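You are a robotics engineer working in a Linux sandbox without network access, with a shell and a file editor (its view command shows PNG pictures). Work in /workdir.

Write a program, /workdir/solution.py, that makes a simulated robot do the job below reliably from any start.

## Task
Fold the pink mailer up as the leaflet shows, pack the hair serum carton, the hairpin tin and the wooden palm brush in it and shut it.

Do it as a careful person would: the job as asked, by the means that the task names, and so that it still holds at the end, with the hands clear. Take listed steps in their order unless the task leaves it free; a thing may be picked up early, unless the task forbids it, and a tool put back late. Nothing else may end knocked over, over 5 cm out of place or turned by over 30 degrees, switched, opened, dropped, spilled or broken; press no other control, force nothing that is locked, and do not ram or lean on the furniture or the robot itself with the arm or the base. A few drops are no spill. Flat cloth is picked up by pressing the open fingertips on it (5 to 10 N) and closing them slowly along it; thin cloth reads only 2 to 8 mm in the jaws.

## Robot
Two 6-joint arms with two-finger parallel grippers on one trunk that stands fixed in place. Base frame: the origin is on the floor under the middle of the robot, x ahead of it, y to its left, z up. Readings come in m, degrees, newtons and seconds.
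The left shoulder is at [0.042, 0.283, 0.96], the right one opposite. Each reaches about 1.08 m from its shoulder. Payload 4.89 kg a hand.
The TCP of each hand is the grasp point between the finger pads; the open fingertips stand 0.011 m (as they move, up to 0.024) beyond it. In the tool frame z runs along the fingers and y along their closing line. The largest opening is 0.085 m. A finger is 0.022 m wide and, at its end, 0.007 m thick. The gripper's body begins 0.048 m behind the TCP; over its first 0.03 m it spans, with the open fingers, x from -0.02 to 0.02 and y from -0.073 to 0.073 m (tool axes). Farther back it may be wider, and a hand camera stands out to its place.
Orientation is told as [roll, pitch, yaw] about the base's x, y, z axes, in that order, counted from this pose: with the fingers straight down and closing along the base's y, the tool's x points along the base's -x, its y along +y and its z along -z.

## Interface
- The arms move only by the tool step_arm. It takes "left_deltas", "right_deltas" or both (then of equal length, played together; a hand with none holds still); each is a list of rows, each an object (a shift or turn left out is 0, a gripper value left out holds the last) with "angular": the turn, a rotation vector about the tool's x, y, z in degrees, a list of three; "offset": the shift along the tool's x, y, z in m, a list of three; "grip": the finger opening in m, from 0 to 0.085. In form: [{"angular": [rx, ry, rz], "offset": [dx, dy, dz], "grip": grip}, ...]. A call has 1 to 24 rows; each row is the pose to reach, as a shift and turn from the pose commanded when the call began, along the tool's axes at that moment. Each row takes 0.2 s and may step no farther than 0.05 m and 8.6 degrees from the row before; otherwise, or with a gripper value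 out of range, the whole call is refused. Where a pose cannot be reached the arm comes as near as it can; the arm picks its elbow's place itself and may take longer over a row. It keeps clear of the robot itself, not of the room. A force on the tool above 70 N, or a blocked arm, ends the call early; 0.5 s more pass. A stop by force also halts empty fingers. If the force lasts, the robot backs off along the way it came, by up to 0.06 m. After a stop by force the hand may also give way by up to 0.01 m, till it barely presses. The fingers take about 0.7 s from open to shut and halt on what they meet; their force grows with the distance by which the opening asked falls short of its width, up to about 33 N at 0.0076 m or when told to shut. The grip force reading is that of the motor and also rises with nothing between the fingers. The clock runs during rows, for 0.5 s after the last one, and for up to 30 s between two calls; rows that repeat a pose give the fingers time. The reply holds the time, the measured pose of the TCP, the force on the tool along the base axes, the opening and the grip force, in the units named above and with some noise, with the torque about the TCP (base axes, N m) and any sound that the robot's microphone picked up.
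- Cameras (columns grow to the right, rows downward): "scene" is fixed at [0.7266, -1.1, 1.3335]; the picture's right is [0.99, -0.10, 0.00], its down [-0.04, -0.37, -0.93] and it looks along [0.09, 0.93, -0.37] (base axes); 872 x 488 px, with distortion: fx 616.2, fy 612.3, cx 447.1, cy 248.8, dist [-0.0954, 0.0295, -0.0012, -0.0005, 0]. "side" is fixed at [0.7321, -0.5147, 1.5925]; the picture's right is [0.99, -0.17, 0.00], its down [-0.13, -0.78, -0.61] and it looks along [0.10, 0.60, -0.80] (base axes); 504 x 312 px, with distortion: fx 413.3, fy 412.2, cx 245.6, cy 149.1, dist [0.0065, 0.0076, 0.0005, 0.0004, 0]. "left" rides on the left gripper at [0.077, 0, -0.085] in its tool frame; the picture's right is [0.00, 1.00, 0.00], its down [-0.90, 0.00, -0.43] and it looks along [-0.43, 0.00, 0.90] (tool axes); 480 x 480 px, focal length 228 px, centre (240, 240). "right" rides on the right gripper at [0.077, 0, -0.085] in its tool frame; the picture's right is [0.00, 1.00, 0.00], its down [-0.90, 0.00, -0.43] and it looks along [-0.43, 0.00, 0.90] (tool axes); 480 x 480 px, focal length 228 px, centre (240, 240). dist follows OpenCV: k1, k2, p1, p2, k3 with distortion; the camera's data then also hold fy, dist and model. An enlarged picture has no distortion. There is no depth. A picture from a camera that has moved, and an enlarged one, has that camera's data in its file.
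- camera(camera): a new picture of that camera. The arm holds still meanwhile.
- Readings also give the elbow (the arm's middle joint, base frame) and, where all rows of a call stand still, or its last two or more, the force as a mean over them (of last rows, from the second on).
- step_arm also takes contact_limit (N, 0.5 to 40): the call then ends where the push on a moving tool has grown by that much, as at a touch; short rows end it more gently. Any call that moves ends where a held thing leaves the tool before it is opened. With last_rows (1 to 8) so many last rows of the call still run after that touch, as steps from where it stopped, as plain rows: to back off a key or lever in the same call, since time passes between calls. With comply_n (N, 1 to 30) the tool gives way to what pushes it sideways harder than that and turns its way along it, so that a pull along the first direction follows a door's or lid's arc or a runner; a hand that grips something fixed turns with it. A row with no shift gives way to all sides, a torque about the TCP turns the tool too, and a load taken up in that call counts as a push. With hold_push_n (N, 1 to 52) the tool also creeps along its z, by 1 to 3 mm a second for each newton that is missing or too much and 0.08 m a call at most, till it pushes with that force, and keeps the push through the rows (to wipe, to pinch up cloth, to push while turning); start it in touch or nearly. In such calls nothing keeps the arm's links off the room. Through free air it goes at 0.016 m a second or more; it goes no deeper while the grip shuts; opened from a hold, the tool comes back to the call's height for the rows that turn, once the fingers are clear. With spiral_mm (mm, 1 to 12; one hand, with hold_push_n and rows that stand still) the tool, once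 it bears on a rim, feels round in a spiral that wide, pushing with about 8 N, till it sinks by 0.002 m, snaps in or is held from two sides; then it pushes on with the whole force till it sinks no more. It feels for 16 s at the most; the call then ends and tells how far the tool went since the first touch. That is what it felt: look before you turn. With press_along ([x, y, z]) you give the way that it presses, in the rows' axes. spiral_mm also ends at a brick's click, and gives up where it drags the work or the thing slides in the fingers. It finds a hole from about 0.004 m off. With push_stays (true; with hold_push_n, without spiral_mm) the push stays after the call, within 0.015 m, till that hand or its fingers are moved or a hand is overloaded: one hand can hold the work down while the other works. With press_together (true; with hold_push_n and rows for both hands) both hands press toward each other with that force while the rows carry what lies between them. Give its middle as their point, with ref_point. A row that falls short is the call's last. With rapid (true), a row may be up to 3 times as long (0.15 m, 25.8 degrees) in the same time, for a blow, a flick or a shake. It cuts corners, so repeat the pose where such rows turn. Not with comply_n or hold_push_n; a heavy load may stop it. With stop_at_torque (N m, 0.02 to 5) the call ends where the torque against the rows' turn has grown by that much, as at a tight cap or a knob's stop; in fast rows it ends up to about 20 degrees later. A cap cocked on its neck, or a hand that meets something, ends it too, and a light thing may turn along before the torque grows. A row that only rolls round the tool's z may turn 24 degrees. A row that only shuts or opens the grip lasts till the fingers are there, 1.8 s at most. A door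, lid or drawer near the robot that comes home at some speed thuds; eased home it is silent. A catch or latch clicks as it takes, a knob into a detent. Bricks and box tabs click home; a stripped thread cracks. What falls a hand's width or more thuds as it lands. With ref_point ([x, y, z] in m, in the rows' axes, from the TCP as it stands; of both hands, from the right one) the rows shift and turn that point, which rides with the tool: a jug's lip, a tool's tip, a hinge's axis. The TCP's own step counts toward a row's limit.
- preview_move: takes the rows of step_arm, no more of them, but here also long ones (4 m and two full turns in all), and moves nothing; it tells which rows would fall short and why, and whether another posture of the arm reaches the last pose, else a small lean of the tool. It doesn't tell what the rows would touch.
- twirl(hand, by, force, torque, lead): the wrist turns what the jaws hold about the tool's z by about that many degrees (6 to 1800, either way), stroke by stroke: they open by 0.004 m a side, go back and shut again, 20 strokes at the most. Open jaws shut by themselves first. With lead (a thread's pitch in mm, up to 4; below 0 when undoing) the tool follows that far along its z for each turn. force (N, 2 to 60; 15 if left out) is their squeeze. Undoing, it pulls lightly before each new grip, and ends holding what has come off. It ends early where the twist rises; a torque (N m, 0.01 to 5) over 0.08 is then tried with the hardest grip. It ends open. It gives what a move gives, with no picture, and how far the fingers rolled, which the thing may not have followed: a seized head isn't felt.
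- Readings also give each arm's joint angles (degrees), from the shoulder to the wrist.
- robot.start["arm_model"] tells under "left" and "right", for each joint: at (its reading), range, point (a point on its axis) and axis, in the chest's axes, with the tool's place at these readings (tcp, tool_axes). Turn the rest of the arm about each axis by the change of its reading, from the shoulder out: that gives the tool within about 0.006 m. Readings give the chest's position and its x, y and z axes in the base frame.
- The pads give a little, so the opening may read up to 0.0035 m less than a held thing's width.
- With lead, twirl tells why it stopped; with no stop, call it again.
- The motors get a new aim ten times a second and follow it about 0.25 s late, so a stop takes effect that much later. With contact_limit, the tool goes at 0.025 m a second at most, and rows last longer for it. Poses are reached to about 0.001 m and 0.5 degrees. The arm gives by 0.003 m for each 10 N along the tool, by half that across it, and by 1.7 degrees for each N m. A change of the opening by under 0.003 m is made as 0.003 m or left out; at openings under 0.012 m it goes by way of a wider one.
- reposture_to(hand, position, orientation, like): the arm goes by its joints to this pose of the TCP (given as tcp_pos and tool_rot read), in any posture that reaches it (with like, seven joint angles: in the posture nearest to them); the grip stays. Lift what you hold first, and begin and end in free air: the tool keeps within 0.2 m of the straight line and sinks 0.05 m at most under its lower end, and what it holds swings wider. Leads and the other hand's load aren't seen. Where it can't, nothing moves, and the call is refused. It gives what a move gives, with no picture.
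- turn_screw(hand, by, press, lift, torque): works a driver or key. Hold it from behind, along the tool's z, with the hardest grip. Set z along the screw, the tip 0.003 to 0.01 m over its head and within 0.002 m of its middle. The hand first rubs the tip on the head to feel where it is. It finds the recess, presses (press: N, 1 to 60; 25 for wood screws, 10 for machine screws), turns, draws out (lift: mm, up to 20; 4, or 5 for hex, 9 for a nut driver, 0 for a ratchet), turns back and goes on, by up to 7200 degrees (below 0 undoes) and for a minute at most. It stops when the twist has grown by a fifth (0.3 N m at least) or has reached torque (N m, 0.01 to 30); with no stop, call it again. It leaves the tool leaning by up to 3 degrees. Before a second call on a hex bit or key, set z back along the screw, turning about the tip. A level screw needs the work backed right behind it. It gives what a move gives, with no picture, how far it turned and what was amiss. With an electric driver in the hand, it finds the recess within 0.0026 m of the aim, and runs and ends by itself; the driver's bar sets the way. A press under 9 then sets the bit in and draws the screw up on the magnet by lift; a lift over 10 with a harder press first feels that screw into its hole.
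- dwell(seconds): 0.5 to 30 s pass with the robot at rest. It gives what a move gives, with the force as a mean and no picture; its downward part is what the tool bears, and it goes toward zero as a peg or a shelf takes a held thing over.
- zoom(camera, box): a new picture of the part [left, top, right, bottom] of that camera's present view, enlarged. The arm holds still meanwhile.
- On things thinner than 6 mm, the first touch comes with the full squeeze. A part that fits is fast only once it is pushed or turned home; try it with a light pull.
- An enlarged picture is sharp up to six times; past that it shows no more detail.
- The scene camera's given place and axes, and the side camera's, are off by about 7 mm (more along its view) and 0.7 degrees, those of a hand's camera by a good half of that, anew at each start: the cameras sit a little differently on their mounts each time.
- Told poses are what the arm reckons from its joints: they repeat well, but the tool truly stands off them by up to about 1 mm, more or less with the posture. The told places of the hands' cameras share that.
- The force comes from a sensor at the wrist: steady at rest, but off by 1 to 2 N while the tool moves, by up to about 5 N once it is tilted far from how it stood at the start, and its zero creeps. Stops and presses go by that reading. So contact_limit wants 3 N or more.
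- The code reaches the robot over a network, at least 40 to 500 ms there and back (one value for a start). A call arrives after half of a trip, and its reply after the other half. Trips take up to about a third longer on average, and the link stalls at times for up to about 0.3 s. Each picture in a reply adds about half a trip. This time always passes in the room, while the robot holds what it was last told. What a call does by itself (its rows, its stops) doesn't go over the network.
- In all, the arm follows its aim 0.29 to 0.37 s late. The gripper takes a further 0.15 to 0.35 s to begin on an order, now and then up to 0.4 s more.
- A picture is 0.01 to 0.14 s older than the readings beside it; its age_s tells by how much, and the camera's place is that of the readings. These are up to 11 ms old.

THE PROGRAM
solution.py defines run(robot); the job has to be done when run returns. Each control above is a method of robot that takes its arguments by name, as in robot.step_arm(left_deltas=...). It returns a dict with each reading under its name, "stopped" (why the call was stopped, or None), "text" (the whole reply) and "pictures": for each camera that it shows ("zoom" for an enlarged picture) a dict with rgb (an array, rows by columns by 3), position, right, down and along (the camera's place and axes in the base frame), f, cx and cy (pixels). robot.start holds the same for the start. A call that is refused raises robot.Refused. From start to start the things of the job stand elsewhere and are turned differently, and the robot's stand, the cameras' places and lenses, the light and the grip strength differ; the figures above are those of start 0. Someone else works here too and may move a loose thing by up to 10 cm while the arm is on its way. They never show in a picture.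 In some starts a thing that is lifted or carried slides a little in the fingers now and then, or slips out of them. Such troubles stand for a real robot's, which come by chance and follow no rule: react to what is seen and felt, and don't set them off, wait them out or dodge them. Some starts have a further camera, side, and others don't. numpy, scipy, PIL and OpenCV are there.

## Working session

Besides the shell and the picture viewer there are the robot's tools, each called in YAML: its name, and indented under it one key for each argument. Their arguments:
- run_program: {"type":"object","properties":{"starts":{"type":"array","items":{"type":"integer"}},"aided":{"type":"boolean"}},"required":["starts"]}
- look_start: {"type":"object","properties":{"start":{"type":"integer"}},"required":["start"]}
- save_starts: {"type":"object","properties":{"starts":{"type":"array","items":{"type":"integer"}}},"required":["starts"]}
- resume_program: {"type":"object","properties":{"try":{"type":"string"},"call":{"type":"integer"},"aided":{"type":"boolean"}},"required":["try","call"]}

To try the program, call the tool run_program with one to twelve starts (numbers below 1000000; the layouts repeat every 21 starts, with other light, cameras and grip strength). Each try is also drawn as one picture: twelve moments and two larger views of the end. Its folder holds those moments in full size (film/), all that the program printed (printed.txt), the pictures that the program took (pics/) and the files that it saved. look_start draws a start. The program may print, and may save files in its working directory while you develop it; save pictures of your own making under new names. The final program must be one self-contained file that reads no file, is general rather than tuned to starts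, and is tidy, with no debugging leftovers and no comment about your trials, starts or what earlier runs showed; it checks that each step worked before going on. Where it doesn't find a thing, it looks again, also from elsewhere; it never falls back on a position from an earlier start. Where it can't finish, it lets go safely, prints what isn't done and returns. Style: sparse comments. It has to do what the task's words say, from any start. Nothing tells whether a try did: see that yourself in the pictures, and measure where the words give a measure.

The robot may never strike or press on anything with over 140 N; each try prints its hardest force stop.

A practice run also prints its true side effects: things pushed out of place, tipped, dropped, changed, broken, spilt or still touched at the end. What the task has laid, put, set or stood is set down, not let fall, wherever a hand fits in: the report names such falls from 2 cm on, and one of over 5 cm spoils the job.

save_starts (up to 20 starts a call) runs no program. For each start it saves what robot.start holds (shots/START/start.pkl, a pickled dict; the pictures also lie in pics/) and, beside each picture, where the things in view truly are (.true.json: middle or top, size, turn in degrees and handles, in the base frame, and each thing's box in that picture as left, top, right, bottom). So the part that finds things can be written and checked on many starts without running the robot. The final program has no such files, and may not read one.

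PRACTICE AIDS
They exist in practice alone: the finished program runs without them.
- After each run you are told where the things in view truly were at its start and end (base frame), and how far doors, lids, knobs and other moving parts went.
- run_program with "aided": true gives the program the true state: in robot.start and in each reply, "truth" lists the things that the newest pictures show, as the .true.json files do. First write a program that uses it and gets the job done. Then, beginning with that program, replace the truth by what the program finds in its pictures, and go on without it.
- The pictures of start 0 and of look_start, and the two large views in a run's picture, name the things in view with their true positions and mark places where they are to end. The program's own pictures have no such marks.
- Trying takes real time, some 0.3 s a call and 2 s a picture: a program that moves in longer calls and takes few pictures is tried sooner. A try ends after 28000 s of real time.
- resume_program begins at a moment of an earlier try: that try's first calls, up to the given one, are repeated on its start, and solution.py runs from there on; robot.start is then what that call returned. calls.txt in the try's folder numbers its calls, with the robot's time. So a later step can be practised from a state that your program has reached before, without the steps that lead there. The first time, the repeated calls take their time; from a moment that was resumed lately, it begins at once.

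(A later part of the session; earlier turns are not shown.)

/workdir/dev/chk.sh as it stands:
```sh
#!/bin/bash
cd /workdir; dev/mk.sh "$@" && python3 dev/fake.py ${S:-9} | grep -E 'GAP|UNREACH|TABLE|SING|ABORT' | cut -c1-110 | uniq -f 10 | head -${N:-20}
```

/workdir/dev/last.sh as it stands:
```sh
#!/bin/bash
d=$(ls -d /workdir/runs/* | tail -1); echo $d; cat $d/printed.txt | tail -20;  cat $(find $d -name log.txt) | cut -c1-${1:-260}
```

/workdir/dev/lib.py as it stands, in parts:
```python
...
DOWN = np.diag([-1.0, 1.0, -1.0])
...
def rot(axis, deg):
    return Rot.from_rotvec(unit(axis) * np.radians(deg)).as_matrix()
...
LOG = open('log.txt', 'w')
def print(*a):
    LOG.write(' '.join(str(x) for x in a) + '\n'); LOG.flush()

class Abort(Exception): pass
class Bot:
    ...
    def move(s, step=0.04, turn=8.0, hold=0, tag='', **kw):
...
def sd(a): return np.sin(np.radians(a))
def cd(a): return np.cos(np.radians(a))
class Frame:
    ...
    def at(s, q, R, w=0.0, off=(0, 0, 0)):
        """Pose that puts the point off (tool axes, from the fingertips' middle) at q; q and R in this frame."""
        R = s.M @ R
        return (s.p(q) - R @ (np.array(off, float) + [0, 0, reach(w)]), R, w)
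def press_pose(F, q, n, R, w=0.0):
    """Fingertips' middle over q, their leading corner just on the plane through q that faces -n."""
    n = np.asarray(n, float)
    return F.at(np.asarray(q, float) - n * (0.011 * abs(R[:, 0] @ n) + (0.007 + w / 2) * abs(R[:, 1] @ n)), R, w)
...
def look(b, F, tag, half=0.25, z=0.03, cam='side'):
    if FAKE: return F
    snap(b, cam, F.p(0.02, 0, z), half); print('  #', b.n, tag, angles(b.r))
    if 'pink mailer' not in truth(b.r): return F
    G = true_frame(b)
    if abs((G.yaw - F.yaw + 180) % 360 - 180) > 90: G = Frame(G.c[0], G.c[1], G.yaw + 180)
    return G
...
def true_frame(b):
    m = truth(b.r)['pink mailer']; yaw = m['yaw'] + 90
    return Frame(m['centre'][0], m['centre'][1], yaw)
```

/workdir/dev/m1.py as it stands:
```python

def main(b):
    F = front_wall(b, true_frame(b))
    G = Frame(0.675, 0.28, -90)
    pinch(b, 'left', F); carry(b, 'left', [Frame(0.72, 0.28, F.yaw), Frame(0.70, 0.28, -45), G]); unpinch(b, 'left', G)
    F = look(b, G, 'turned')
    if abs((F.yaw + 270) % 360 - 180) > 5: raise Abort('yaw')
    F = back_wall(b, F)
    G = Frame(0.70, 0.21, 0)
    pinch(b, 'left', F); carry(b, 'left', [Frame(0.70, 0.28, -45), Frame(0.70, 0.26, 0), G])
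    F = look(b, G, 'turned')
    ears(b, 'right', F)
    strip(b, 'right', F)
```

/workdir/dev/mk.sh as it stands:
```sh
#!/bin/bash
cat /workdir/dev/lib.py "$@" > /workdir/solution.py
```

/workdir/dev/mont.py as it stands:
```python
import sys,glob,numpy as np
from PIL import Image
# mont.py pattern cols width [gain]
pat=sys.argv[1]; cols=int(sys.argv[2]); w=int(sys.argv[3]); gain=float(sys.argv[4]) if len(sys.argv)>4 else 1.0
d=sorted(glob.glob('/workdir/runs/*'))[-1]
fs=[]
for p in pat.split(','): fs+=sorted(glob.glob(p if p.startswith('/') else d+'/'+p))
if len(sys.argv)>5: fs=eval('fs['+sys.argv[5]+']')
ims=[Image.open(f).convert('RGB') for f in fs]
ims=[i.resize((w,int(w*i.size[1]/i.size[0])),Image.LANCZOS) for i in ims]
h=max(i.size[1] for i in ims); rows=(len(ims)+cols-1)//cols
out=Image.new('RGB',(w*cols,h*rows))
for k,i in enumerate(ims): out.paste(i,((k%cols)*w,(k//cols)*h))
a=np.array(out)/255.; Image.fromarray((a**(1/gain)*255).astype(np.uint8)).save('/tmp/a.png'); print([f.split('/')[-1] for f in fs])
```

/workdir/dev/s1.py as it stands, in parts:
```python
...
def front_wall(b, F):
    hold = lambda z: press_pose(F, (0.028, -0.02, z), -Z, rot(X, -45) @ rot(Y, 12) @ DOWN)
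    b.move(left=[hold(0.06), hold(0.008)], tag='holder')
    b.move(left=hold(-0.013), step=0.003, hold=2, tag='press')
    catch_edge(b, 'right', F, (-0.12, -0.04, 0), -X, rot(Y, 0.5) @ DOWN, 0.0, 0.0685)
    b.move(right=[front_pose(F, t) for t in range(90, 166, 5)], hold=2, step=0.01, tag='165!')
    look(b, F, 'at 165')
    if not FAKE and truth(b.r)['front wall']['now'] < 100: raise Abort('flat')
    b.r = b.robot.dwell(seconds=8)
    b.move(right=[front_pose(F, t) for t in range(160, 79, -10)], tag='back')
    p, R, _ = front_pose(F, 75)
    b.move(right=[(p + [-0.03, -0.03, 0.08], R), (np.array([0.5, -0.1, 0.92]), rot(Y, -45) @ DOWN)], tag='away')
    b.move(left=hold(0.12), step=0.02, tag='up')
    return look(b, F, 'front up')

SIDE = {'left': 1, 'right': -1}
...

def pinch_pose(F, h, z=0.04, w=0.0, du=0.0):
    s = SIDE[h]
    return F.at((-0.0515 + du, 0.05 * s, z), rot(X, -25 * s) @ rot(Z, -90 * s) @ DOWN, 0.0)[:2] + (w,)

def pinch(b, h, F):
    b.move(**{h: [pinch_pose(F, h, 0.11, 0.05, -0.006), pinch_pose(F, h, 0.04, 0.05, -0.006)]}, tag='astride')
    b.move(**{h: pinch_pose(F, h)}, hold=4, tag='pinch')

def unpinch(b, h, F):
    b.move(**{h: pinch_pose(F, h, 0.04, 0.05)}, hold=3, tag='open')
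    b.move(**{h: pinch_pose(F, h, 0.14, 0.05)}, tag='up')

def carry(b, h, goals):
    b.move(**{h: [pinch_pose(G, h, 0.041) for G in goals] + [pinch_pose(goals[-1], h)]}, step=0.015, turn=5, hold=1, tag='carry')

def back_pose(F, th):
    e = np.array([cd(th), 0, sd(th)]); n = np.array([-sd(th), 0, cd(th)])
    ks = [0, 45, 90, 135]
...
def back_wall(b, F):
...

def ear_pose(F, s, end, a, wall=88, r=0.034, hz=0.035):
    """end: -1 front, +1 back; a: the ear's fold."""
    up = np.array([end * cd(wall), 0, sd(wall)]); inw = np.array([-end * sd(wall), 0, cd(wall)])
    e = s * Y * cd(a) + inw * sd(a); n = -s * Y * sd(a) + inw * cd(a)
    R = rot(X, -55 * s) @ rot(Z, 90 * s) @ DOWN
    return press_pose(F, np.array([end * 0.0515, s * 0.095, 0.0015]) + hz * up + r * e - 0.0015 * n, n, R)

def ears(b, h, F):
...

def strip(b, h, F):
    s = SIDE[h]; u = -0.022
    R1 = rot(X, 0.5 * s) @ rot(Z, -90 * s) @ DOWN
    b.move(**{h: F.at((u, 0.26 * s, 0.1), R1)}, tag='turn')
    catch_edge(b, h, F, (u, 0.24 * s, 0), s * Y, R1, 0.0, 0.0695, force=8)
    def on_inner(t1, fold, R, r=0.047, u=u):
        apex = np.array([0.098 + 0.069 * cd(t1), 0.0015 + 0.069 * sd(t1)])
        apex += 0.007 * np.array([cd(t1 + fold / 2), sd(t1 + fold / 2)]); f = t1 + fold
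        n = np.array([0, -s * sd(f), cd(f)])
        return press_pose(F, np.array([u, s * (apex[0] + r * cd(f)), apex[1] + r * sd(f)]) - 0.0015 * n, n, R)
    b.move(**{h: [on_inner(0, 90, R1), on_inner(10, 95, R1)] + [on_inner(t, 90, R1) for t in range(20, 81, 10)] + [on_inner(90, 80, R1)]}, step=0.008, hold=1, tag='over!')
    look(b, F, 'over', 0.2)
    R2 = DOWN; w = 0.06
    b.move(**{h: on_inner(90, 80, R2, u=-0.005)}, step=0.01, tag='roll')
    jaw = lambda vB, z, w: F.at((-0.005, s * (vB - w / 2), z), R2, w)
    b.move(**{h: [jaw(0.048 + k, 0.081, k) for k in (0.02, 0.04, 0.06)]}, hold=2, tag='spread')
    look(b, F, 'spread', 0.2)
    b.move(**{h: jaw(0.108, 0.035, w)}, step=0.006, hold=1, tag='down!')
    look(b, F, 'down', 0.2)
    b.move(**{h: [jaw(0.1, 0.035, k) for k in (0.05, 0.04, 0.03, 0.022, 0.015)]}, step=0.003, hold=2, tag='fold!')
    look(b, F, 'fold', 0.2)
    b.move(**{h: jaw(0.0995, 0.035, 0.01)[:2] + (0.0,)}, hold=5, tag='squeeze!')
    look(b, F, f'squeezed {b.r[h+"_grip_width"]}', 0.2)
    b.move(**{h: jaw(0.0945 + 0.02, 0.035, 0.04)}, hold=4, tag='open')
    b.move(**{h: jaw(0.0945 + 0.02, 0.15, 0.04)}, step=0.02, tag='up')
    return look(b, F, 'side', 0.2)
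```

View /workdir/start0/pics/000_scene.png

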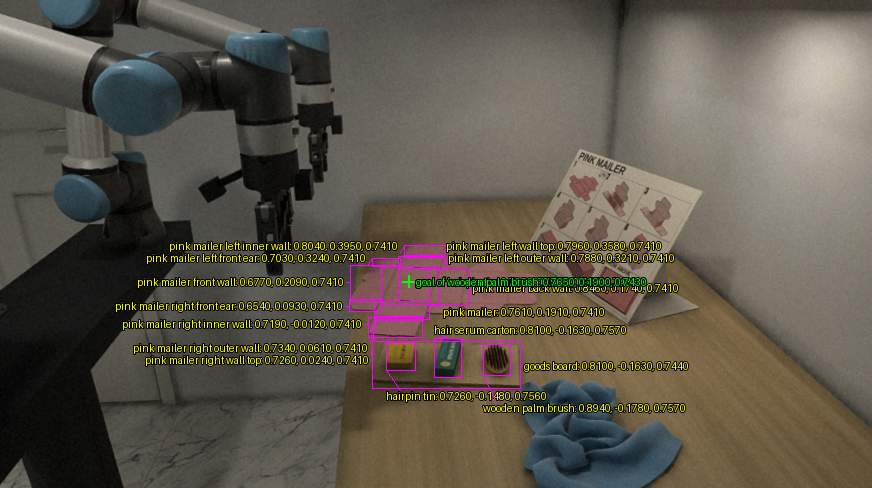

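```bash
cd /workdir && cat dev/e6.py && dev/last.sh 200 && cat dev/fake.py && ls runs/019_start9 runs/019_start9/pics | head -40
```

```text
def catch_edge(b, h, F, edge, out, R, w, L, force=12, top=55):
    """Sets the fingers' side against a flat panel's edge and carries the edge up along its arc."""
    edge = np.array(edge, float); out = np.array(out, float)
    at = lambda d, z: press_pose(F, edge + out * d + [0, 0, z], -out, R, w)
    b.move(**{h: [at(0.006, 0.05), at(0.006, 0.008)]}, tag='by edge')
    b.move(**{h: at(0.006, -0.002)}, step=0.004, hold=2, tag='table')
    z0 = b.pose(h)[0][2] - at(0, 0)[0][2] if not FAKE else 0
    b.move(**{h: at(0.005, z0 - 0.0002)}, hold=2)
    f0 = b.force(h); d = 0.003
    while d > -0.011:
        d -= 0.0015; b.move(**{h: at(d, z0 - 0.0002)}, hold=2)
        f = (b.force(h) - f0) @ F.M @ out
        if f > force: break
    print(f'  edge z0={z0*1000:.1f} d={d*1000:.1f} f={f:.1f}', b.force(h))
    b.move(**{h: [at(d * np.interp(t, [20, top], [1, 0]) - L * (1 - cd(t)), z0 + 0.92 * L * sd(t)) for t in (4, 8, 12, 16, 20, 25, 30, 38, 46, top)]}, hold=1, step=0.01, tag='lift!')

def front_pose(F, th, r=0.05, v=-0.04):
    e = np.array([-cd(th), 0, sd(th)]); n = np.array([sd(th), 0, cd(th)])
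    R = rot(X, np.interp(th, [90, 155], [0, 25])) @ rot(Y, np.interp(th, [90, 110], [-2, -15])) @ DOWN
    return press_pose(F, np.array([-0.0515, v, 0.0015]) + r * e - 0.0015 * n, n, R)

def front_wall(b, F):
    hold = lambda z: press_pose(F, (0.028, -0.02, z), -Z, rot(X, -45) @ rot(Y, 12) @ DOWN)
    b.move(left=[hold(0.06), hold(0.008)], tag='holder')
    b.move(left=hold(-0.013), step=0.003, hold=2, tag='press!')
    catch_edge(b, 'right', F, (-0.12, -0.04, 0), -X, rot(Y, 0.5) @ DOWN, 0.0, 0.0685)
    b.move(right=[front_pose(F, t) for t in range(90, 156, 5)], hold=2, step=0.01, tag='155!')
    look(b, F, 'at 155')
    if not FAKE and truth(b.r)['front wall']['now'] < 100: raise Abort('flat')
    b.move(right=[front_pose(F, t) for t in range(150, 79, -10)], tag='back')
    p, R, _ = front_pose(F, 75)
    b.move(right=[(p + [-0.03, -0.03, 0.08], R), (np.array([0.5, -0.1, 0.92]), rot(Y, -45) @ DOWN)], tag='away')
    b.move(left=hold(0.12), step=0.02, tag='up')
    return look(b, F, 'front up')

def back_pose(F, th, r=0.052, v=-0.074):
    e = np.array([cd(th), 0, sd(th)]); n = np.array([-sd(th), 0, cd(th)])
    z = unit(Y + np.interp(th, [0, 45], [0.0, 0.3]) * n - 0.15 * e)
    return press_pose(F, np.array([0.0515, v, 0.0015]) + r * e - 0.0015 * n, n, tool(z, np.cross(z, -n)))

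def pinch_pose(F, v, z=0.045, w=0.0, lean=0):
    return F.at((-0.0515, v, z), rot(X, lean) @ rot(Z, 90 * PIN) @ DOWN, 0.0)[:2] + (w,)

def carry(b, h, F, goals, v):
    b.move(**{h: [pinch_pose(F, v, 0.1, 0.04), pinch_pose(F, v, 0.045, 0.04)]}, tag='astride')
    b.move(**{h: pinch_pose(F, v)}, hold=4, tag='pinch!')
    b.move(**{h: [pinch_pose(G, v, 0.046) for G in goals]}, step=0.015, turn=5, hold=1, tag='carry!')
    G = goals[-1]
    b.move(**{h: pinch_pose(G, v, 0.045, 0.04)}, hold=2, tag='open')
    b.move(**{h: pinch_pose(G, v, 0.13, 0.04)}, tag='up')
PIN = 1

def back_wall(b, F):
    hold = lambda z, lean: press_pose(F, (-0.02, 0, z), -Z, rot(Y, -lean) @ DOWN, 0.07)[:2] + (0.07,)
    hold = lambda z, lean: F.at((-0.022, 0, z), rot(Y, -lean) @ DOWN, 0.07, (0.011, 0, 0))
    b.move(left=[F.at((-0.01, 0, 0.12), DOWN, 0.07), hold(0.008, 0), hold(0.008, 30)], tag='holder')
    b.move(left=hold(-0.005, 30), step=0.003, hold=2, tag='press!')
    p, R, _ = back_pose(F, 0)
    b.move(right=[(p + [-0.09, 0, 0.06], R), (p + [-0.08, 0, -0.02], R), (p + [0, 0, -0.02], R), (p, R)], step=0.03, tag='under')
    a = 0
    for th in (45, 90, 125, 155):
        b.move(right=[back_pose(F, t) for t in np.arange(a + 5, th + 1, 5)], hold=2, tag=f'fold {th}!'); a = th
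        look(b, F, f'at {th}')
    b.move(right=[back_pose(F, t) for t in np.arange(a - 5, 59, -5)], hold=2, tag='back')
    look(b, F, 'released')
    b.move(left=[hold(0.01, 30), hold(0.01, 0), hold(0.15, 0)], step=0.02, tag='up')
    return look(b, F, 'free')

def main(b):
    F = front_wall(b, true_frame(b))
    G = Frame(0.675, 0.28, -90)
    carry(b, 'left', F, [Frame(0.72, 0.28, F.yaw), Frame(0.70, 0.28, -45), G], 0.03)
    F = look(b, G, 'turned')
    if abs(F.yaw + 90) > 5: raise Abort('yaw')
    F = back_wall(b, F)
/workdir/runs/019_start9
[2] press! |l F=[-10  -1  32] e=14,1d   
  edge z0=0.0 d=-7.5 f=12.7 [-14.9  -0.8   5.6]
[13] lift! |r F=[-10  -1   5] e=3,1d   
[14] 155! |r F=[-12   2   8] e=5,0d   
  # 15 at 155 bw=0 fw=146 lbe=0 lfe=-26 low=0 l=-0 rbe=0 rfe=-26 riw=-0 row=0 rwt=-0 M=[0.78, 0.173, 0.741] -9.0 tilt 0
  # 19 front up bw=0 fw=79 lbe=0 lfe=-10 low=0 l=-0 rbe=0 rfe=-10 rlw=-0 row=0 rwt=-0 M=[0.778, 0.173, 0.742] -9.0 tilt 0
[21] pinch! |l F=[0 0 1]   
[22] carry! |l F=[-1  0  0]   
[23] carry! |l F=[0 0 0]   
  # 26 turned bw=0 fw=79 lbe=0 lfe=-10 liw=-0 low=0 lwt=0 rbe=0 rfe=-10 row=0 rwt=-0 M=[0.676, 0.279, 0.742] -90.0 tilt 0
[28] press! |l F=[ 0 -4 18] e=7,0d   
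[30] fold 45! |r F=[-2 -4 -6]   
  # 31 at 45 bw=25 fw=74 lbe=0 lfe=-10 low=1 l=-0 rbe=1 rfe=-10 rlw=1 row=0 rwt=-0 M=[0.676, 0.281, 0.748] 270.0 tilt 7
[32] fold 90! |r F=[ 0 -4 -2]   
  # 33 at 90 bw=88 fw=74 lbe=0 lfe=-10 low=1 l=0 rbe=1 rfe=-10 rlw=1 row=0 rwt=-0 M=[0.676, 0.281, 0.741] 270.0 tilt 0
[34] fold 125! |r F=[ 0 -6  0] e=3,0d   
  # 35 at 125 bw=121 fw=74 lbe=0 lfe=-10 l=-4 rbe=1 rfe=-10 riw=-0 rlw=1 row=0 rwt=-0 M=[0.676, 0.281, 0.741] 269.0 tilt 0
[36] fold 155! |r F=[ -1 -10  14] e=9,1d   
  # 37 at 155 bw=143 fw=73 lbe=-17 lfe=-10 l=-44 rbe=-16 rfe=-10 riw=-0 rlw=27 row=-1 rwt=-0 M=[0.676, 0.281, 0.741] 269.0 tilt 0
  # 39 released bw=73 fw=73 lbe=-4 lfe=-10 low=-0 l=-20 rbe=-3 rfe=-10 rlw=12 row=-1 rwt=-0 M=[0.677, 0.281, 0.741] 269.0 tilt 0
[40] up |l F=[0 0 0] e=139,17d stopped in row 3 (left hand): the held thing left the tool; the commanded pose is now the   
  # 42 free bw=72 fw=73 llw=0 l=-20 rbe=-3 rfe=-10 riw=-0 rlw=11 row=-1 rwt=-0 tf=-0 M=[0.676, 0.281, 0.741] 269.0 tilt 0
"""Kinematic stand-in for the robot: python3 dev/fake.py START"""
import sys, pickle, json, glob, os, numpy as np
sys.path.insert(0, '/workdir/dev')
from kin import Arm, Rot
DOWN = np.diag([-1., 1, -1])
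def seg(a, b, c, d):
    t = np.linspace(0, 1, 12)[:, None]
    return np.linalg.norm((a + (b - a) * t)[:, None] - (c + (d - c) * t)[None], axis=2).min()
class Fake:
    class Refused(Exception): pass
    def __init__(s, n):
        st = pickle.load(open(f'/workdir/shots/{n}/start.pkl', 'rb')); T = {}
        for f in glob.glob(f'/workdir/shots/{n}/pics/*.true.json'):
            for t in json.load(open(f))['things']: T[t['name']] = t
        st['truth'] = list(T.values()); s.start = st; s.t = 0
        s.arm = {h: Arm(st, h) for h in ('left', 'right')}
        s.cmd = {h: a.fk(a.q)[:2] for h, a in s.arm.items()}; s.g = {'left': .085, 'right': .085}
    def caps(s, h):
        p, R, P, W = s.arm[h].fk(s.arm[h].q); z = R[:, 2]; x = R[:, 0]
        w2 = p - 0.242 * z; w1 = P[4]; w0 = P[3]; el = P[2]
        return {'fore': (el, w0, .04), 'w1': (w0 - (w1 - w0) * .3, w1, .042), 'w2': (w1 - (w2 - w1) * .45, w2, .042), 'w3': (w2 - .045 * z, p - .085 * z, .04),
                'cam': (p + .07 * x - .085 * z, p + .077 * x - .085 * z, .022), 'fing': (p - .06 * z, p + .01 * z, .014)}
    def reply(s, note=''):
        r = dict(s.start); r['text'] = note; r['time_s'] = s.t; r['stopped'] = None
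        for h, a in s.arm.items():
            p, R = a.fk(a.q)[:2]; r[h + '_tcp_pos'] = p; r[h + '_tool_rot'] = Rot.from_matrix(R @ DOWN).as_euler('xyz', degrees=True)
            r[h + '_joint angles'] = list(np.round(np.insert(a.q, 2, 0), 0)); r[h + '_grip_width'] = s.g[h]
        return r
    def step_arm(s, **k):
        rows = {h: k[h + '_deltas'] for h in s.arm if h + '_deltas' in k}; base = dict(s.cmd); worst = 0; gap = (9, ''); low = (9, ''); j5 = 90
        for i in range(len(next(iter(rows.values())))):
            s.t += .2
            for h, rr in rows.items():
                p0, R0 = base[h]; d = rr[i]
                s.cmd[h] = (p0 + R0 @ d.get('offset', [0, 0, 0]), R0 @ Rot.from_rotvec(d.get('angular', [0, 0, 0]), degrees=True).as_matrix())
                s.g[h] = d.get('grip', s.g[h]); a = s.arm[h]; a.q, e = a.ik(*s.cmd[h]); worst = max(worst, e); j5 = min(j5, abs(a.q[4]), 180 - abs(a.q[4]))
            L, Rr = s.caps('left'), s.caps('right')
            for n, a in L.items():
                for m, b in Rr.items(): gap = min(gap, (seg(a[0], a[1], b[0], b[1]) - a[2] - b[2], n + '-' + m))
            for h, C in (('l', L), ('r', Rr)):
                for n, a in C.items():
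                    if n != 'fing':
                        for t in np.linspace(0, 1, 6):
                            p = a[0] + (a[1] - a[0]) * t; low = min(low, (np.hypot(max(0, .62 - p[0]), max(0, p[2] - .74)) - a[2], h + n))
        note = (f'UNREACH {worst*1000:.0f} ' if worst > 5e-4 else '') + (f'GAP {gap[0]:.3f} {gap[1]} ' if gap[0] < .03 else '') + (f'TABLE {low[0]:.3f} {low[1]} ' if low[0] < .015 else '') + (f'SING {j5:.0f}' if j5 < 20 else '')
        r = s.reply(note)
        if 'contact_limit' in k: r['fake'] = True
        return r
    def dwell(s, seconds): return s.reply()
    def camera(s, camera): return s.reply()
    def zoom(s, camera, box): return s.reply()
if __name__ == '__main__':
    os.chdir('/tmp'); ns = {}; exec(open('/workdir/solution.py').read(), ns); ns['FAKE'] = True
    ns['run'](Fake(int(sys.argv[1]))); ns['LOG'].flush(); print(open('/tmp/log.txt').read())
runs/019_start9:
calls.txt
film
film.png
log.txt
pics
printed.txt
solution.py

runs/019_start9/pics:
000_left.json
000_left.png
000_right.json
000_right.png
000_scene.json
000_scene.png
000_side.json
000_side.png
020_zoom.json
020_zoom.png
026_zoom.json
026_zoom.png
036_zoom.json
036_zoom.png
043_zoom.json
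043_zoom.png
046_zoom.json
046_zoom.png
048_zoom.json
048_zoom.png
051_zoom.json
051_zoom.png
054_zoom.json
054_zoom.png
058_zoom.json
058_zoom.png
```

```bash
cd /workdir && python3 - <<'E'
s=open('dev/s1.py').read()
old=s[s.index('def pinch_pose'):s.index('def back_pose')]
new='''def pinch_pose(F, h, z=0.04, w=0.0, du=0.0):
    s = SIDE[h]
    return F.at((-0.0515 + du, 0.05 * s, z), rot(X, -PIN[0] * s) @ rot(Z, PIN[1] * s) @ DOWN, 0.0)[:2] + (w,)
PIN = [25, -90]

def pinch(b, h, F):
    b.move(**{h: [pinch_pose(F, h, 0.11, 0.05, -0.006), pinch_pose(F, h, 0.04, 0.05, -0.006)]}, tag='astride')
    b.move(**{h: pinch_pose(F, h)}, hold=4, tag='pinch')

def unpinch(b, h, F):
    b.move(**{h: pinch_pose(F, h, 0.04, 0.05)}, hold=3, tag='open')
    b.move(**{h: pinch_pose(F, h, 0.14, 0.05)}, tag='up')

def carry(b, h, goals):
    b.move(**{h: [pinch_pose(G, h, 0.041) for G in goals] + [pinch_pose(goals[-1], h)]}, step=0.015, turn=5, hold=1, tag='carry')

'''
open('dev/s1.py','w').write(s.replace(old,new))
open('dev/m1.py','w').write('''
def main(b):
    F = front_wall(b, true_frame(b))
    G = Frame(0.675, 0.28, -90)
    PIN[:] = [0, 90]
    pinch(b, 'left', F); carry(b, 'left', [Frame(0.72, 0.28, F.yaw), Frame(0.70, 0.28, -45), G]); unpinch(b, 'left', G)
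    F = look(b, G, 'turned')
    if abs((F.yaw + 270) % 360 - 180) > 5: raise Abort('yaw')
    F = back_wall(b, F)
    G = Frame(0.70, 0.21, 0)
    PIN[:] = [25, 90]
    pinch(b, 'left', F); carry(b, 'left', [Frame(0.70, 0.28, -45), Frame(0.70, 0.26, 0), G])
    F = look(b, G, 'turned')
    ears(b, 'right', F)
    strip(b, 'right', F)
''')
E
dev/chk.sh dev/s1.py dev/m1.py
```

```text
[54] over! |r F=[0 0 0] q=[ 34  58  46 103  90 -56]  GAP 0.020 cam-w3  
[55] roll |r F=[0 0 0] q=[ 34  60  42 102  90  34]  GAP 0.021 cam-w3  
```

run_program:
  starts: [9]
  aided: true

```text
start 9: the program ran to its end; ended at 216 s after 80 calls; force stops 0; side effects: gift box front is still touched; picture: runs/020_start9/film.png
truly, at the start (base frame, m): pink mailer middle [0.776, 0.173, 0.741], turned -99.0 degrees; hair serum carton middle [0.838, -0.153, 0.757], turned -85.0 degrees; pink mailer inside top [0.78, 0.172, 0.743], turned -99.0 degrees; hairpin tin middle [0.754, -0.167, 0.756], turned -78.0 degrees; wooden palm brush middle [0.922, -0.14, 0.757], turned -75.0 degrees; pink mailer left front ear middle [0.712, 0.302, 0.741], turned to -0.0 degrees (shut 90.0, open 0.0); pink mailer front wall middle [0.691, 0.187, 0.741], turned to 0.0 degrees (shut 90.0, open 0.0); pink mailer left outer wall middle [0.798, 0.304, 0.741], turned to -0.0 degrees (shut 90.0, open 0.0); goods board middle [0.838, -0.153, 0.744], turned -81.0 degrees; pink mailer left wall top middle [0.804, 0.341, 0.741], turned to -0.0 degrees (shut 90.0, open 0.0); pink mailer left inner wall middle [0.81, 0.378, 0.741], turned to -0.0 degrees (shut 90.0, open 0.0); pink mailer left back ear middle [0.878, 0.275, 0.741], turned to 0.0 degrees (shut 90.0, open 0.0); pink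 mailer back wall middle [0.861, 0.158, 0.741], turned to -0.0 degrees (shut 90.0, open 0.0); pink mailer right inner wall middle [0.742, -0.032, 0.741], turned to -0.0 degrees (shut 90.0, open 0.0); pink mailer right front ear middle [0.673, 0.07, 0.741], turned to -0.0 degrees (shut 90.0, open 0.0); hair towel middle [0.989, -0.393, 0.758], its own corners [[0.944, -0.27, 0.744], [1.063, -0.308, 0.743], [1.13, -0.418, 0.743], [0.932, -0.479, 0.743]], 34% lying open
truly, at the end (base frame, m): pink mailer middle [0.7, 0.24, 0.746], turned -90.0 degrees; hair serum carton middle [0.838, -0.153, 0.757], turned -85.0 degrees; pink mailer inside top [0.704, 0.24, 0.748], turned -90.0 degrees; hairpin tin middle [0.754, -0.167, 0.756], turned -78.0 degrees; wooden palm brush middle [0.922, -0.14, 0.757], turned -75.0 degrees; pink mailer front wall middle [0.648, 0.242, 0.781], turned to 90.2 degrees (shut 90.0, open 0.0); pink mailer left front ear middle [0.634, 0.355, 0.774], turned to -38.3 degrees (shut 90.0, open 0.0); pink mailer right lid wing middle [0.793, 0.133, 0.858], turned to 1.2 degrees (shut 90.0, open 0.0); pink mailer back wall middle [0.756, 0.242, 0.781], turned to 82.6 degrees (shut 90.0, open 0.0); pink mailer left outer wall middle [0.7, 0.373, 0.741], turned to 2.9 degrees (shut 90.0, open 0.0); pink mailer right back ear middle [0.755, 0.124, 0.785], turned to 1.6 degrees (shut 90.0, open 0.0); pink mailer right front ear middle [0.634, 0.13, 0.785], turned to -39.9 degrees (shut 90.0, open 0.0); pink mailer left back ear middle [0.762, 0.358, 0.772], turned to -18.1 degrees (shut 90.0, open 0.0); pink mailer lid middle [0.793, 0.246, 0.852], turned to -34.3 degrees (shut 90.0, open 0.0); pink mailer right outer wall middle [0.7, 0.107, 0.753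], turned to -0.4 degrees (shut 90.0, open 0.0); pink mailer left wall top middle [0.7, 0.411, 0.742], turned to 0.1 degrees (shut 90.0, open 0.0)
truly, parts that move: pink mailer left front ear turns from 90 (shut) to 0 (open) degrees: -0 at the start, -68.7 to -0 on the way, -38.3 at the end; pink mailer front wall turns from 90 (shut) to 0 (open) degrees: 0 at the start, 0 to 158.3 on the way, 90.2 at the end; pink mailer left outer wall turns from 90 (shut) to 0 (open) degrees: -0 at the start, -0.1 to 3.1 on the way, 2.9 at the end; pink mailer left wall top turns from 90 (shut) to 0 (open) degrees: -0 at the start, -0 to 0.1 on the way, 0.1 at the end; pink mailer left inner wall turns from 90 (shut) to 0 (open) degrees: -0 at the start, -0 to -0 on the way, -0 at the end; pink mailer left back ear turns from 90 (shut) to 0 (open) degrees: 0 at the start, -36.4 to 0.1 on the way, -18.1 at the end; pink mailer back wall turns from 90 (shut) to 0 (open) degrees: -0 at the start, -0 to 149.1 on the way, 82.6 at the end; pink mailer right inner wall turns from 90 (shut) to 0 (open) degrees: -0 at the start, -0 to 1 on the way, 0.9 at the end
```

```bash
cd /workdir && dev/last.sh 200 && python3 dev/mont.py 'pics/*zoom.png' 4 1800 0.7
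```

```text
/workdir/runs/020_start9
  edge z0=-0.1 d=-7.5 f=12.1
[12] lift! |r F=[-9 -1  5] e=2,0d   
[13] 165! |r F=[-10   1  12] e=6,0d   
  # 14 at 165 bw=0 fw=158 lbe=0 lfe=-66 low=0 l=-0 rbe=0 rfe=-66 riw=-0 row=0 rwt=-0 M=[0.78, 0.173, 0.741] -9.0 tilt 0
  # 18 front up bw=0 fw=94 lbe=0 lfe=-38 low=0 l=-0 rbe=0 rfe=-38 rlw=-0 row=0 rwt=-0 M=[0.778, 0.173, 0.742] -9.0 tilt 0
  # 25 turned bw=-0 fw=90 lbe=0 lfe=-38 liw=-0 low=0 lwt=-0 rbe=0 rfe=-38 row=0 rwt=-0 M=[0.675, 0.279, 0.742] -90.0 tilt 0
[27] press! |l F=[-3 -5 30] e=13,0d   
[29] fold! |r F=[-4 -5  2]   
[30] fold! |r F=[ -8 -15  16] e=9,0d   
  # 31 at 165 bw=148 fw=81 lbe=-31 lfe=-38 llw=0 l=-62 rbe=-31 rfe=-38 rlw=1 row=-1 rwt=-0 M=[0.677, 0.283, 0.741] 269.0 tilt 0
[34] up |l F=[0 0 0] e=130,4d stopped in row 4 (left hand): the held thing left the tool; the commanded pose is now the   
  # 36 free bw=82 fw=81 lbe=-18 lfe=-38 llw=0 l=-34 rbe=-18 rfe=-38 rlw=1 row=-1 tf=0 M=[0.677, 0.281, 0.741] 269.0 tilt 0
  # 41 turned bw=80 fw=90 lbe=-18 lfe=-38 liw=-0 llw=0 low=0 lwt=-0 l=-34 rfe=-38 row=0 M=[0.7, 0.209, 0.742] 0.0 tilt 0
[43] ear! |r F=[0 0 2]   
  # 44 ear bw=78 fw=90 lbe=-18 lfe=-38 low=-0 rbe=-18 rfe=-40 riw=-0 rlw=1 row=1 rwt=-0 M=[0.7, 0.209, 0.742] 0.0 tilt 0
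[47] ear! |r F=[ 10 -30  13] e=16,1d   
  # 48 ear bw=123 fw=94 lfe=-38 llw=0 l=-40 rbe=21 rfe=-40 riw=1 rlw=1 row=-12 rwt=8 M=[0.697, 0.253, 0.747] 6.0 tilt 3
  # 50 ears bw=83 fw=90 lbe=-18 lfe=-38 low=3 l=-34 rbe=2 rfe=-40 riw=1 row=-0 rwt=1 M=[0.7, 0.24, 0.747] 0.0 tilt 3
  edge z0=0.0 d=-15.4 f=0.0
[63] lift! |r F=[ 0 -1  0] e=2,0d   
[64] over! |r F=[-1 -1  1] e=3,0d   
[65] over! |r F=[0 0 0] e=3,0d   
  # 66 over bw=83 fw=90 lbe=-18 lfe=-38 low=3 l=-34 rbe=2 rfe=-40 rlw=1 row=-0 rwt=1 M=[0.7, 0.24, 0.747] 0.0 tilt 3
  # 69 spread bw=83 fw=90 lbe=-18 lfe=-38 low=3 rbe=2 rfe=-40 riw=1 rlw=1 row=-0 rwt=1 M=[0.7, 0.24, 0.746] 0.0 tilt 3
[70] down! |r F=[ 0 -1  1] e=2,0d   
  # 71 down bw=83 fw=90 lbe=-18 lfe=-38 low=3 rbe=2 rfe=-40 riw=1 rlw=1 row=-0 rwt=1 M=[0.7, 0.24, 0.746] 0.0 tilt 3
[72] fold! |r F=[0 0 1] e=2,0d   
  # 73 fold bw=83 fw=90 lbe=-18 lfe=-38 low=3 rbe=2 rfe=-40 riw=1 rlw=1 row=-0 rwt=1 M=[0.7, 0.24, 0.746] 0.0 tilt 3
[74] squeeze! |r F=[0 0 1] e=2,0d   
  # 75 squeezed 0.0 bw=83 fw=90 lbe=-18 lfe=-38 low=3 rbe=2 rfe=-40 riw=1 rlw=1 row=-0 rwt=1 M=[0.7, 0.24, 0.746] 0.0 tilt 3
  # 78 side bw=83 fw=90 lbe=-18 lfe=-38 low=3 lwt=0 l=-34 rbe=2 rfe=-40 rlw=1 row=-0 M=[0.7, 0.24, 0.746] 0.0 tilt 3
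['019_zoom.png', '026_zoom.png', '036_zoom.png', '045_zoom.png', '053_zoom.png', '060_zoom.png', '064_zoom.png', '069_zoom.png', '072_zoom.png', '092_zoom.png', '095_zoom.png', '097_zoom.png', '100_zoom.png', '102_zoom.png', '106_zoom.png']
```

View /tmp/a.png

```text
read_image /tmp/a.png failed: ret.returncode=1, ret.stderr=b'convert: the picture is 7200x4468 pixels; each side may be at most 4096\n'
```

```bash
cd /workdir && cat dev/mont.py; python3 dev/mont.py 'pics/*zoom.png' 3 560 0.7 0:9
```

```text
import sys,glob,numpy as np
from PIL import Image
# mont.py pattern cols width [gain]
pat=sys.argv[1]; cols=int(sys.argv[2]); w=int(sys.argv[3]); gain=float(sys.argv[4]) if len(sys.argv)>4 else 1.0
d=sorted(glob.glob('/workdir/runs/*'))[-1]
fs=[]
for p in pat.split(','): fs+=sorted(glob.glob(p if p.startswith('/') else d+'/'+p))
if len(sys.argv)>5: fs=eval('fs['+sys.argv[5]+']')
ims=[Image.open(f).convert('RGB') for f in fs]
ims=[i.resize((w,int(w*i.size[1]/i.size[0])),Image.LANCZOS) for i in ims]
h=max(i.size[1] for i in ims); rows=(len(ims)+cols-1)//cols
out=Image.new('RGB',(w*cols,h*rows))
for k,i in enumerate(ims): out.paste(i,((k%cols)*w,(k//cols)*h))
a=np.array(out)/255.; Image.fromarray((a**(1/gain)*255).astype(np.uint8)).save('/tmp/a.png'); print([f.split('/')[-1] for f in fs])
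['019_zoom.png', '026_zoom.png', '036_zoom.png', '045_zoom.png', '053_zoom.png', '060_zoom.png', '064_zoom.png', '069_zoom.png', '072_zoom.png']
```

View /tmp/a.png

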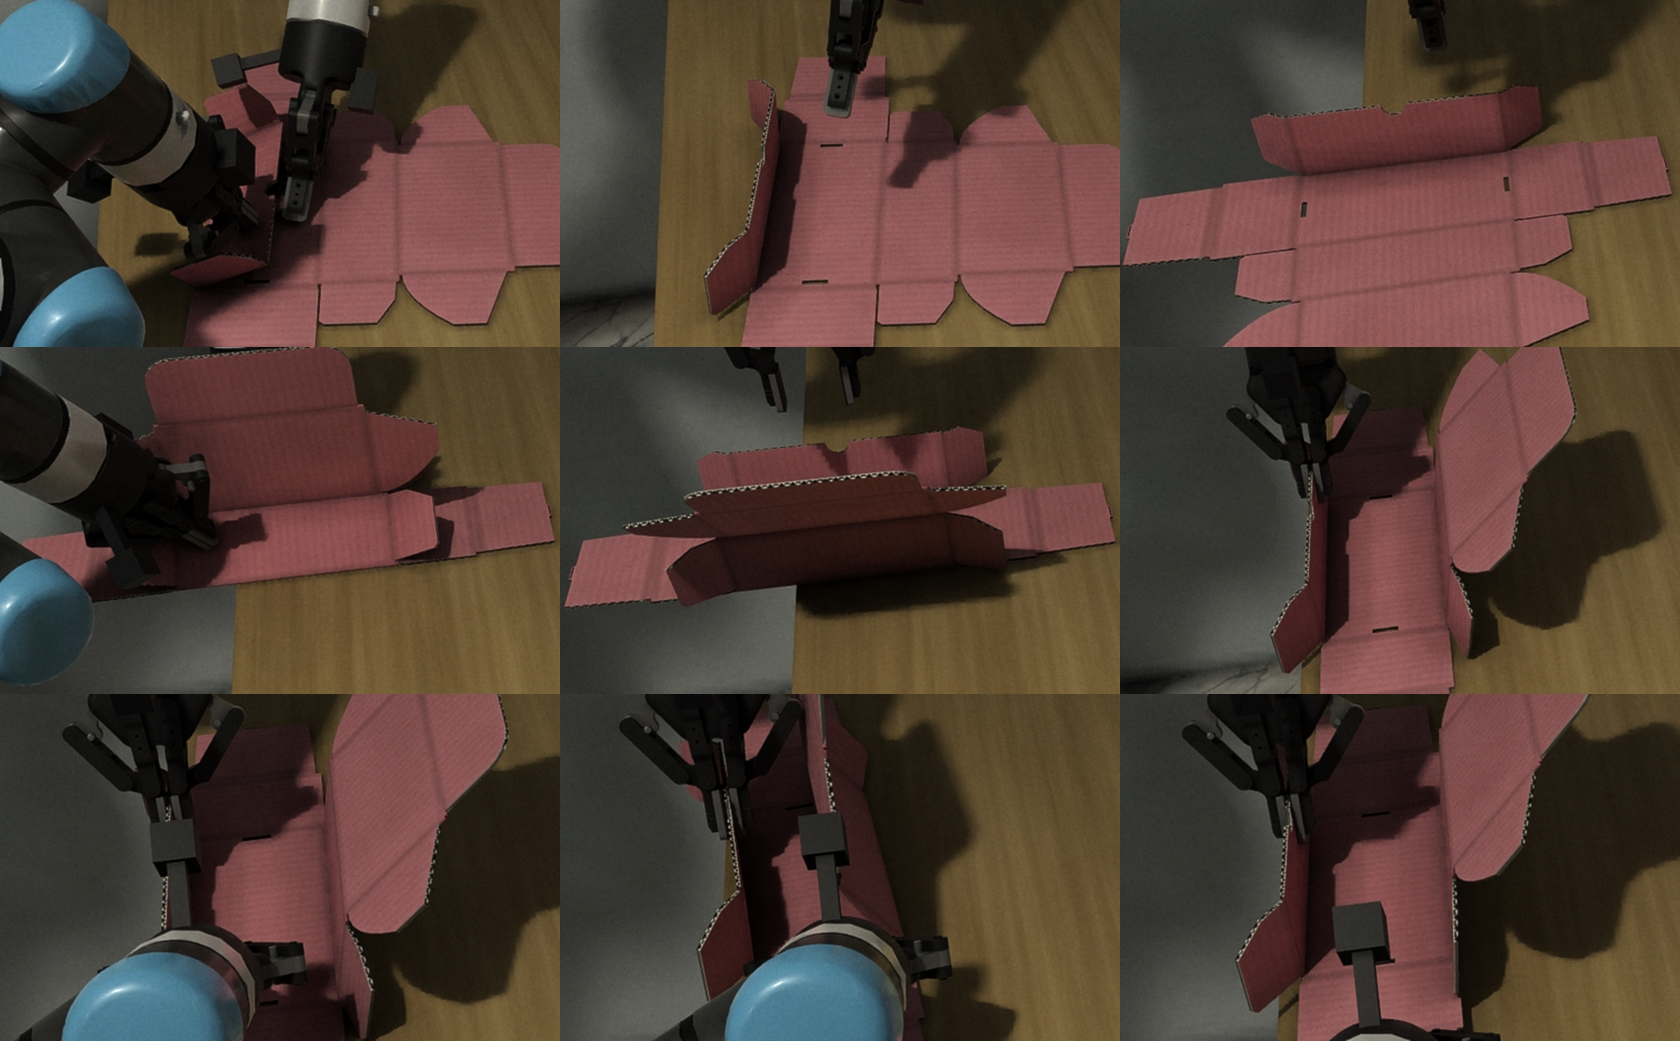

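```bash
cd /workdir && python3 - <<'E'
s=open('dev/s1.py').read()
old=s[s.index('def ear_pose'):s.index('def strip')]
new='''def ear_pose(F, s, end, a, r=0.036, back=0.0):
    """end: -1 front, +1 back; a: the ear's fold."""
    inw = -end * X
    e = s * Y * cd(a) + inw * sd(a); n = -s * Y * sd(a) + inw * cd(a)
    R = rot(X, -55 * s) @ rot(Z, 90 * s + 25 * s * end * np.interp(a, [50, 100], [1, 0])) @ DOWN
    return press_pose(F, np.array([end * 0.0515, s * 0.095, 0.0185]) + r * e - 0.0015 * n - back * inw, n, R)

def ears(b, h, F):
    s = SIDE[h]; out = F.M[:, 1] * s
    for end in (-1, 1):
        p, R, _ = ear_pose(F, s, end, 0, 0.028, 0.045)
        b.move(**{h: [(p + 0.05 * out + [0, 0, 0.05], R, 0.0), (p + 0.05 * out + [0, 0, 0.005], R), (p, R)]}, tag='by ear')
        b.move(**{h: [ear_pose(F, s, end, 0, 0.032)] + [ear_pose(F, s, end, a) for a in range(10, 151, 10)]}, step=0.01, hold=6, tag='ear!')
        look(b, F, 'ear', 0.2)
        p, R, _ = ear_pose(F, s, end, 90)
        b.move(**{h: [ear_pose(F, s, end, 120), (p, R), (p + 0.09 * out + [0, 0, 0.03], R)]}, step=0.02, tag='out')
    return look(b, F, 'ears', 0.2)

'''
s=s.replace(old,new).replace("range(90, 166, 5)], hold=2, step=0.01, tag='165!')\n    look(b, F, 'at 165')","range(90, 161, 5)], hold=2, step=0.01, tag='160!')\n    look(b, F, 'at 160')")
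open('dev/s1.py','w').write(s)
E
python3 - <<'E'
import sys; sys.path.insert(0,'/workdir/dev')
import os; os.chdir('/tmp')
exec(open('/workdir/dev/lib.py').read().replace('def print','def _p')); exec(open('/workdir/dev/s1.py').read())
F=Frame(0,0,0)
for s in (-1,1):
  for end in (-1,1):
    p,R,_=ear_pose(F,s,end,10); n=-end*X
    y=R[:,1]*np.sign(R[:,1]@n); print(s,end,'face normal',y.round(2),'x',R[:,0].round(2),'z',R[:,2].round(2))
E
cd /workdir; dev/chk.sh dev/s1.py dev/m1.py
```

```text
-1 -1 face normal [0.91 0.24 0.35] x [-0.42  0.52  0.74] z [ 0.    0.82 -0.57]
-1 1 face normal [-0.91  0.24  0.35] x [0.42 0.52 0.74] z [ 0.    0.82 -0.57]
1 -1 face normal [ 0.91 -0.24  0.35] x [-0.42 -0.52  0.74] z [ 0.   -0.82 -0.57]
1 1 face normal [-0.91 -0.24  0.35] x [ 0.42 -0.52  0.74] z [ 0.   -0.82 -0.57]
[42] turn |r F=[0 0 0] e=0,115d q=[ 20  38  80 118  90 175]  UNREACH 603  
[43] by edge |r F=[0 0 0] e=0,116d q=[ 21  46  83 128  90 175]  UNREACH 605  
[44] table |r F=[0 0 0] e=0,116d q=[ 21  46  83 129  90 175]  UNREACH 605  
[45]  |r F=[0 0 0] e=0,116d q=[ 21  46  83 129  90 175]  UNREACH 606  
[46]  |r F=[0 0 0] e=0,116d q=[ 21  47  82 129  90 175]  UNREACH 607  
[47]  |r F=[0 0 0] e=0,116d q=[ 21  47  82 129  90 175]  UNREACH 608  
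[48]  |r F=[0 0 0] e=0,116d q=[ 21  47  82 128  90 175]  UNREACH 609  
[49]  |r F=[0 0 0] e=0,116d q=[ 22  47  82 128  90 175]  UNREACH 610  
[50]  |r F=[0 0 0] e=0,117d q=[ 22  47  81 128  90 175]  UNREACH 611  
[51]  |r F=[0 0 0] e=0,117d q=[ 22  47  81 128  90 175]  UNREACH 612  
[52]  |r F=[0 0 0] e=0,117d q=[ 22  47  81 128  90 175]  UNREACH 613  
[53]  |r F=[0 0 0] e=0,117d q=[ 22  47  81 128  90 175]  UNREACH 614  
[54] lift! |r F=[0 0 0] e=0,118d q=[ 23  44  77 121  90 175]  UNREACH 619  
[55] over! |r F=[0 0 0] e=0,127d q=[ 32  53  53 106  90 175]  UNREACH 667  
[56] over! |r F=[0 0 0] e=0,129d q=[ 34  58  46 103  90 175]  UNREACH 677 GAP 0.021 cam-w3  
[57] roll |r F=[0 0 0] q=[ 34  60  42 102  90  34]  UNREACH 911 GAP 0.021 cam-w3  
```

```bash
cd /workdir && sed -i "s|b.move(\*\*{h: F.at((u, 0.26 \* s, 0.1), R1)}, tag='turn')|b.move(**{h: [F.at((u, 0.26 * s, 0.12), DOWN), F.at((u, 0.26 * s, 0.1), R1)]}, tag='turn')|" dev/s1.py && dev/chk.sh dev/s1.py dev/m1.py
```

```text
[57] over! |r F=[0 0 0] q=[ 34  58  46 103  90 -56]  GAP 0.020 cam-w3  
[58] roll |r F=[0 0 0] q=[ 34  60  42 102  90  34]  GAP 0.021 cam-w3  
```

run_program:
  starts: [9]
  aided: true

```text
start 9: the program ran to its end; ended at 218 s after 80 calls; force stops 0; side effects: gift box front is still touched; picture: runs/021_start9/film.png
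truly, at the start (base frame, m): pink mailer middle [0.776, 0.173, 0.741], turned -99.0 degrees; hair serum carton middle [0.838, -0.153, 0.757], turned -85.0 degrees; pink mailer inside top [0.78, 0.172, 0.743], turned -99.0 degrees; hairpin tin middle [0.754, -0.167, 0.756], turned -78.0 degrees; wooden palm brush middle [0.922, -0.14, 0.757], turned -75.0 degrees; pink mailer left front ear middle [0.712, 0.302, 0.741], turned to -0.0 degrees (shut 90.0, open 0.0); pink mailer front wall middle [0.691, 0.187, 0.741], turned to 0.0 degrees (shut 90.0, open 0.0); pink mailer left outer wall middle [0.798, 0.304, 0.741], turned to -0.0 degrees (shut 90.0, open 0.0); goods board middle [0.838, -0.153, 0.744], turned -81.0 degrees; pink mailer left wall top middle [0.804, 0.341, 0.741], turned to -0.0 degrees (shut 90.0, open 0.0); pink mailer left inner wall middle [0.81, 0.378, 0.741], turned to -0.0 degrees (shut 90.0, open 0.0); pink mailer left back ear middle [0.878, 0.275, 0.741], turned to 0.0 degrees (shut 90.0, open 0.0); pink mailer back wall middle [0.861, 0.158, 0.741], turned to -0.0 degrees (shut 90.0, open 0.0); pink mailer right inner wall middle [0.742, -0.032, 0.741], turned to -0.0 degrees (shut 90.0, open 0.0); pink mailer right front ear middle [0.673, 0.07, 0.741], turned to -0.0 degrees (shut 90.0, open 0.0); hair towel middle [0.989, -0.393, 0.758], its own corners [[0.944, -0.27, 0.744], [1.063, -0.308, 0.743], [1.13, -0.418, 0.743], [0.932, -0.479, 0.743]], 34% lying open
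truly, at the end (base frame, m): pink mailer middle [0.7, 0.211, 0.742], turned -90.0 degrees; hair serum carton middle [0.838, -0.153, 0.757], turned -85.0 degrees; pink mailer inside top [0.704, 0.211, 0.743], turned -90.0 degrees; hairpin tin middle [0.754, -0.167, 0.756], turned -78.0 degrees; wooden palm brush middle [0.922, -0.14, 0.757], turned -75.0 degrees; pink mailer left front ear middle [0.638, 0.326, 0.775], turned to -27.8 degrees (shut 90.0, open 0.0); pink mailer front wall middle [0.649, 0.211, 0.777], turned to 89.4 degrees (shut 90.0, open 0.0); pink mailer right inner wall middle [0.701, 0.098, 0.818], turned to 72.3 degrees (shut 90.0, open 0.0); pink mailer left outer wall middle [0.7, 0.344, 0.742], turned to 0.1 degrees (shut 90.0, open 0.0); pink mailer right wall top middle [0.701, 0.069, 0.799], turned to 29.7 degrees (shut 90.0, open 0.0); pink mailer right lid wing middle [0.801, 0.099, 0.844], turned to 1.2 degrees (shut 90.0, open 0.0); pink mailer back wall middle [0.759, 0.211, 0.775], turned to 78.8 degrees (shut 90.0, open 0.0); pink mailer left back ear middle [0.766, 0.327, 0.772], turned to -21.4 degrees (shut 90.0, open 0.0); pink mailer left wall top middle [0.7, 0.382, 0.742], turned to -0.0 degrees (shut 90.0, open 0.0); pink mailer right front ear middle [0.671, 0.114, 0.775], turned to 85.8 degrees (shut 90.0, open 0.0); pink mailer right back ear middle [0.736, 0.112, 0.778], turned to 81.0 degrees (shut 90.0, open 0.0)
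truly, parts that move: pink mailer left front ear turns from 90 (shut) to 0 (open) degrees: -0 at the start, -52.2 to -0 on the way, -27.8 at the end; pink mailer front wall turns from 90 (shut) to 0 (open) degrees: 0 at the start, 0 to 153.3 on the way, 89.4 at the end; pink mailer left outer wall turns from 90 (shut) to 0 (open) degrees: -0 at the start, -0.1 to 0.4 on the way, 0.1 at the end; pink mailer left wall top turns from 90 (shut) to 0 (open) degrees: -0 at the start, -0 to -0 on the way, -0 at the end; pink mailer left inner wall turns from 90 (shut) to 0 (open) degrees: -0 at the start, -0 to -0 on the way, -0 at the end; pink mailer left back ear turns from 90 (shut) to 0 (open) degrees: 0 at the start, -42 to 0.1 on the way, -21.4 at the end; pink mailer back wall turns from 90 (shut) to 0 (open) degrees: -0 at the start, -0 to 150.5 on the way, 78.8 at the end; pink mailer right inner wall turns from 90 (shut) to 0 (open) degrees: -0 at the start, -0 to 125.5 on the way, 72.3 at the end
```

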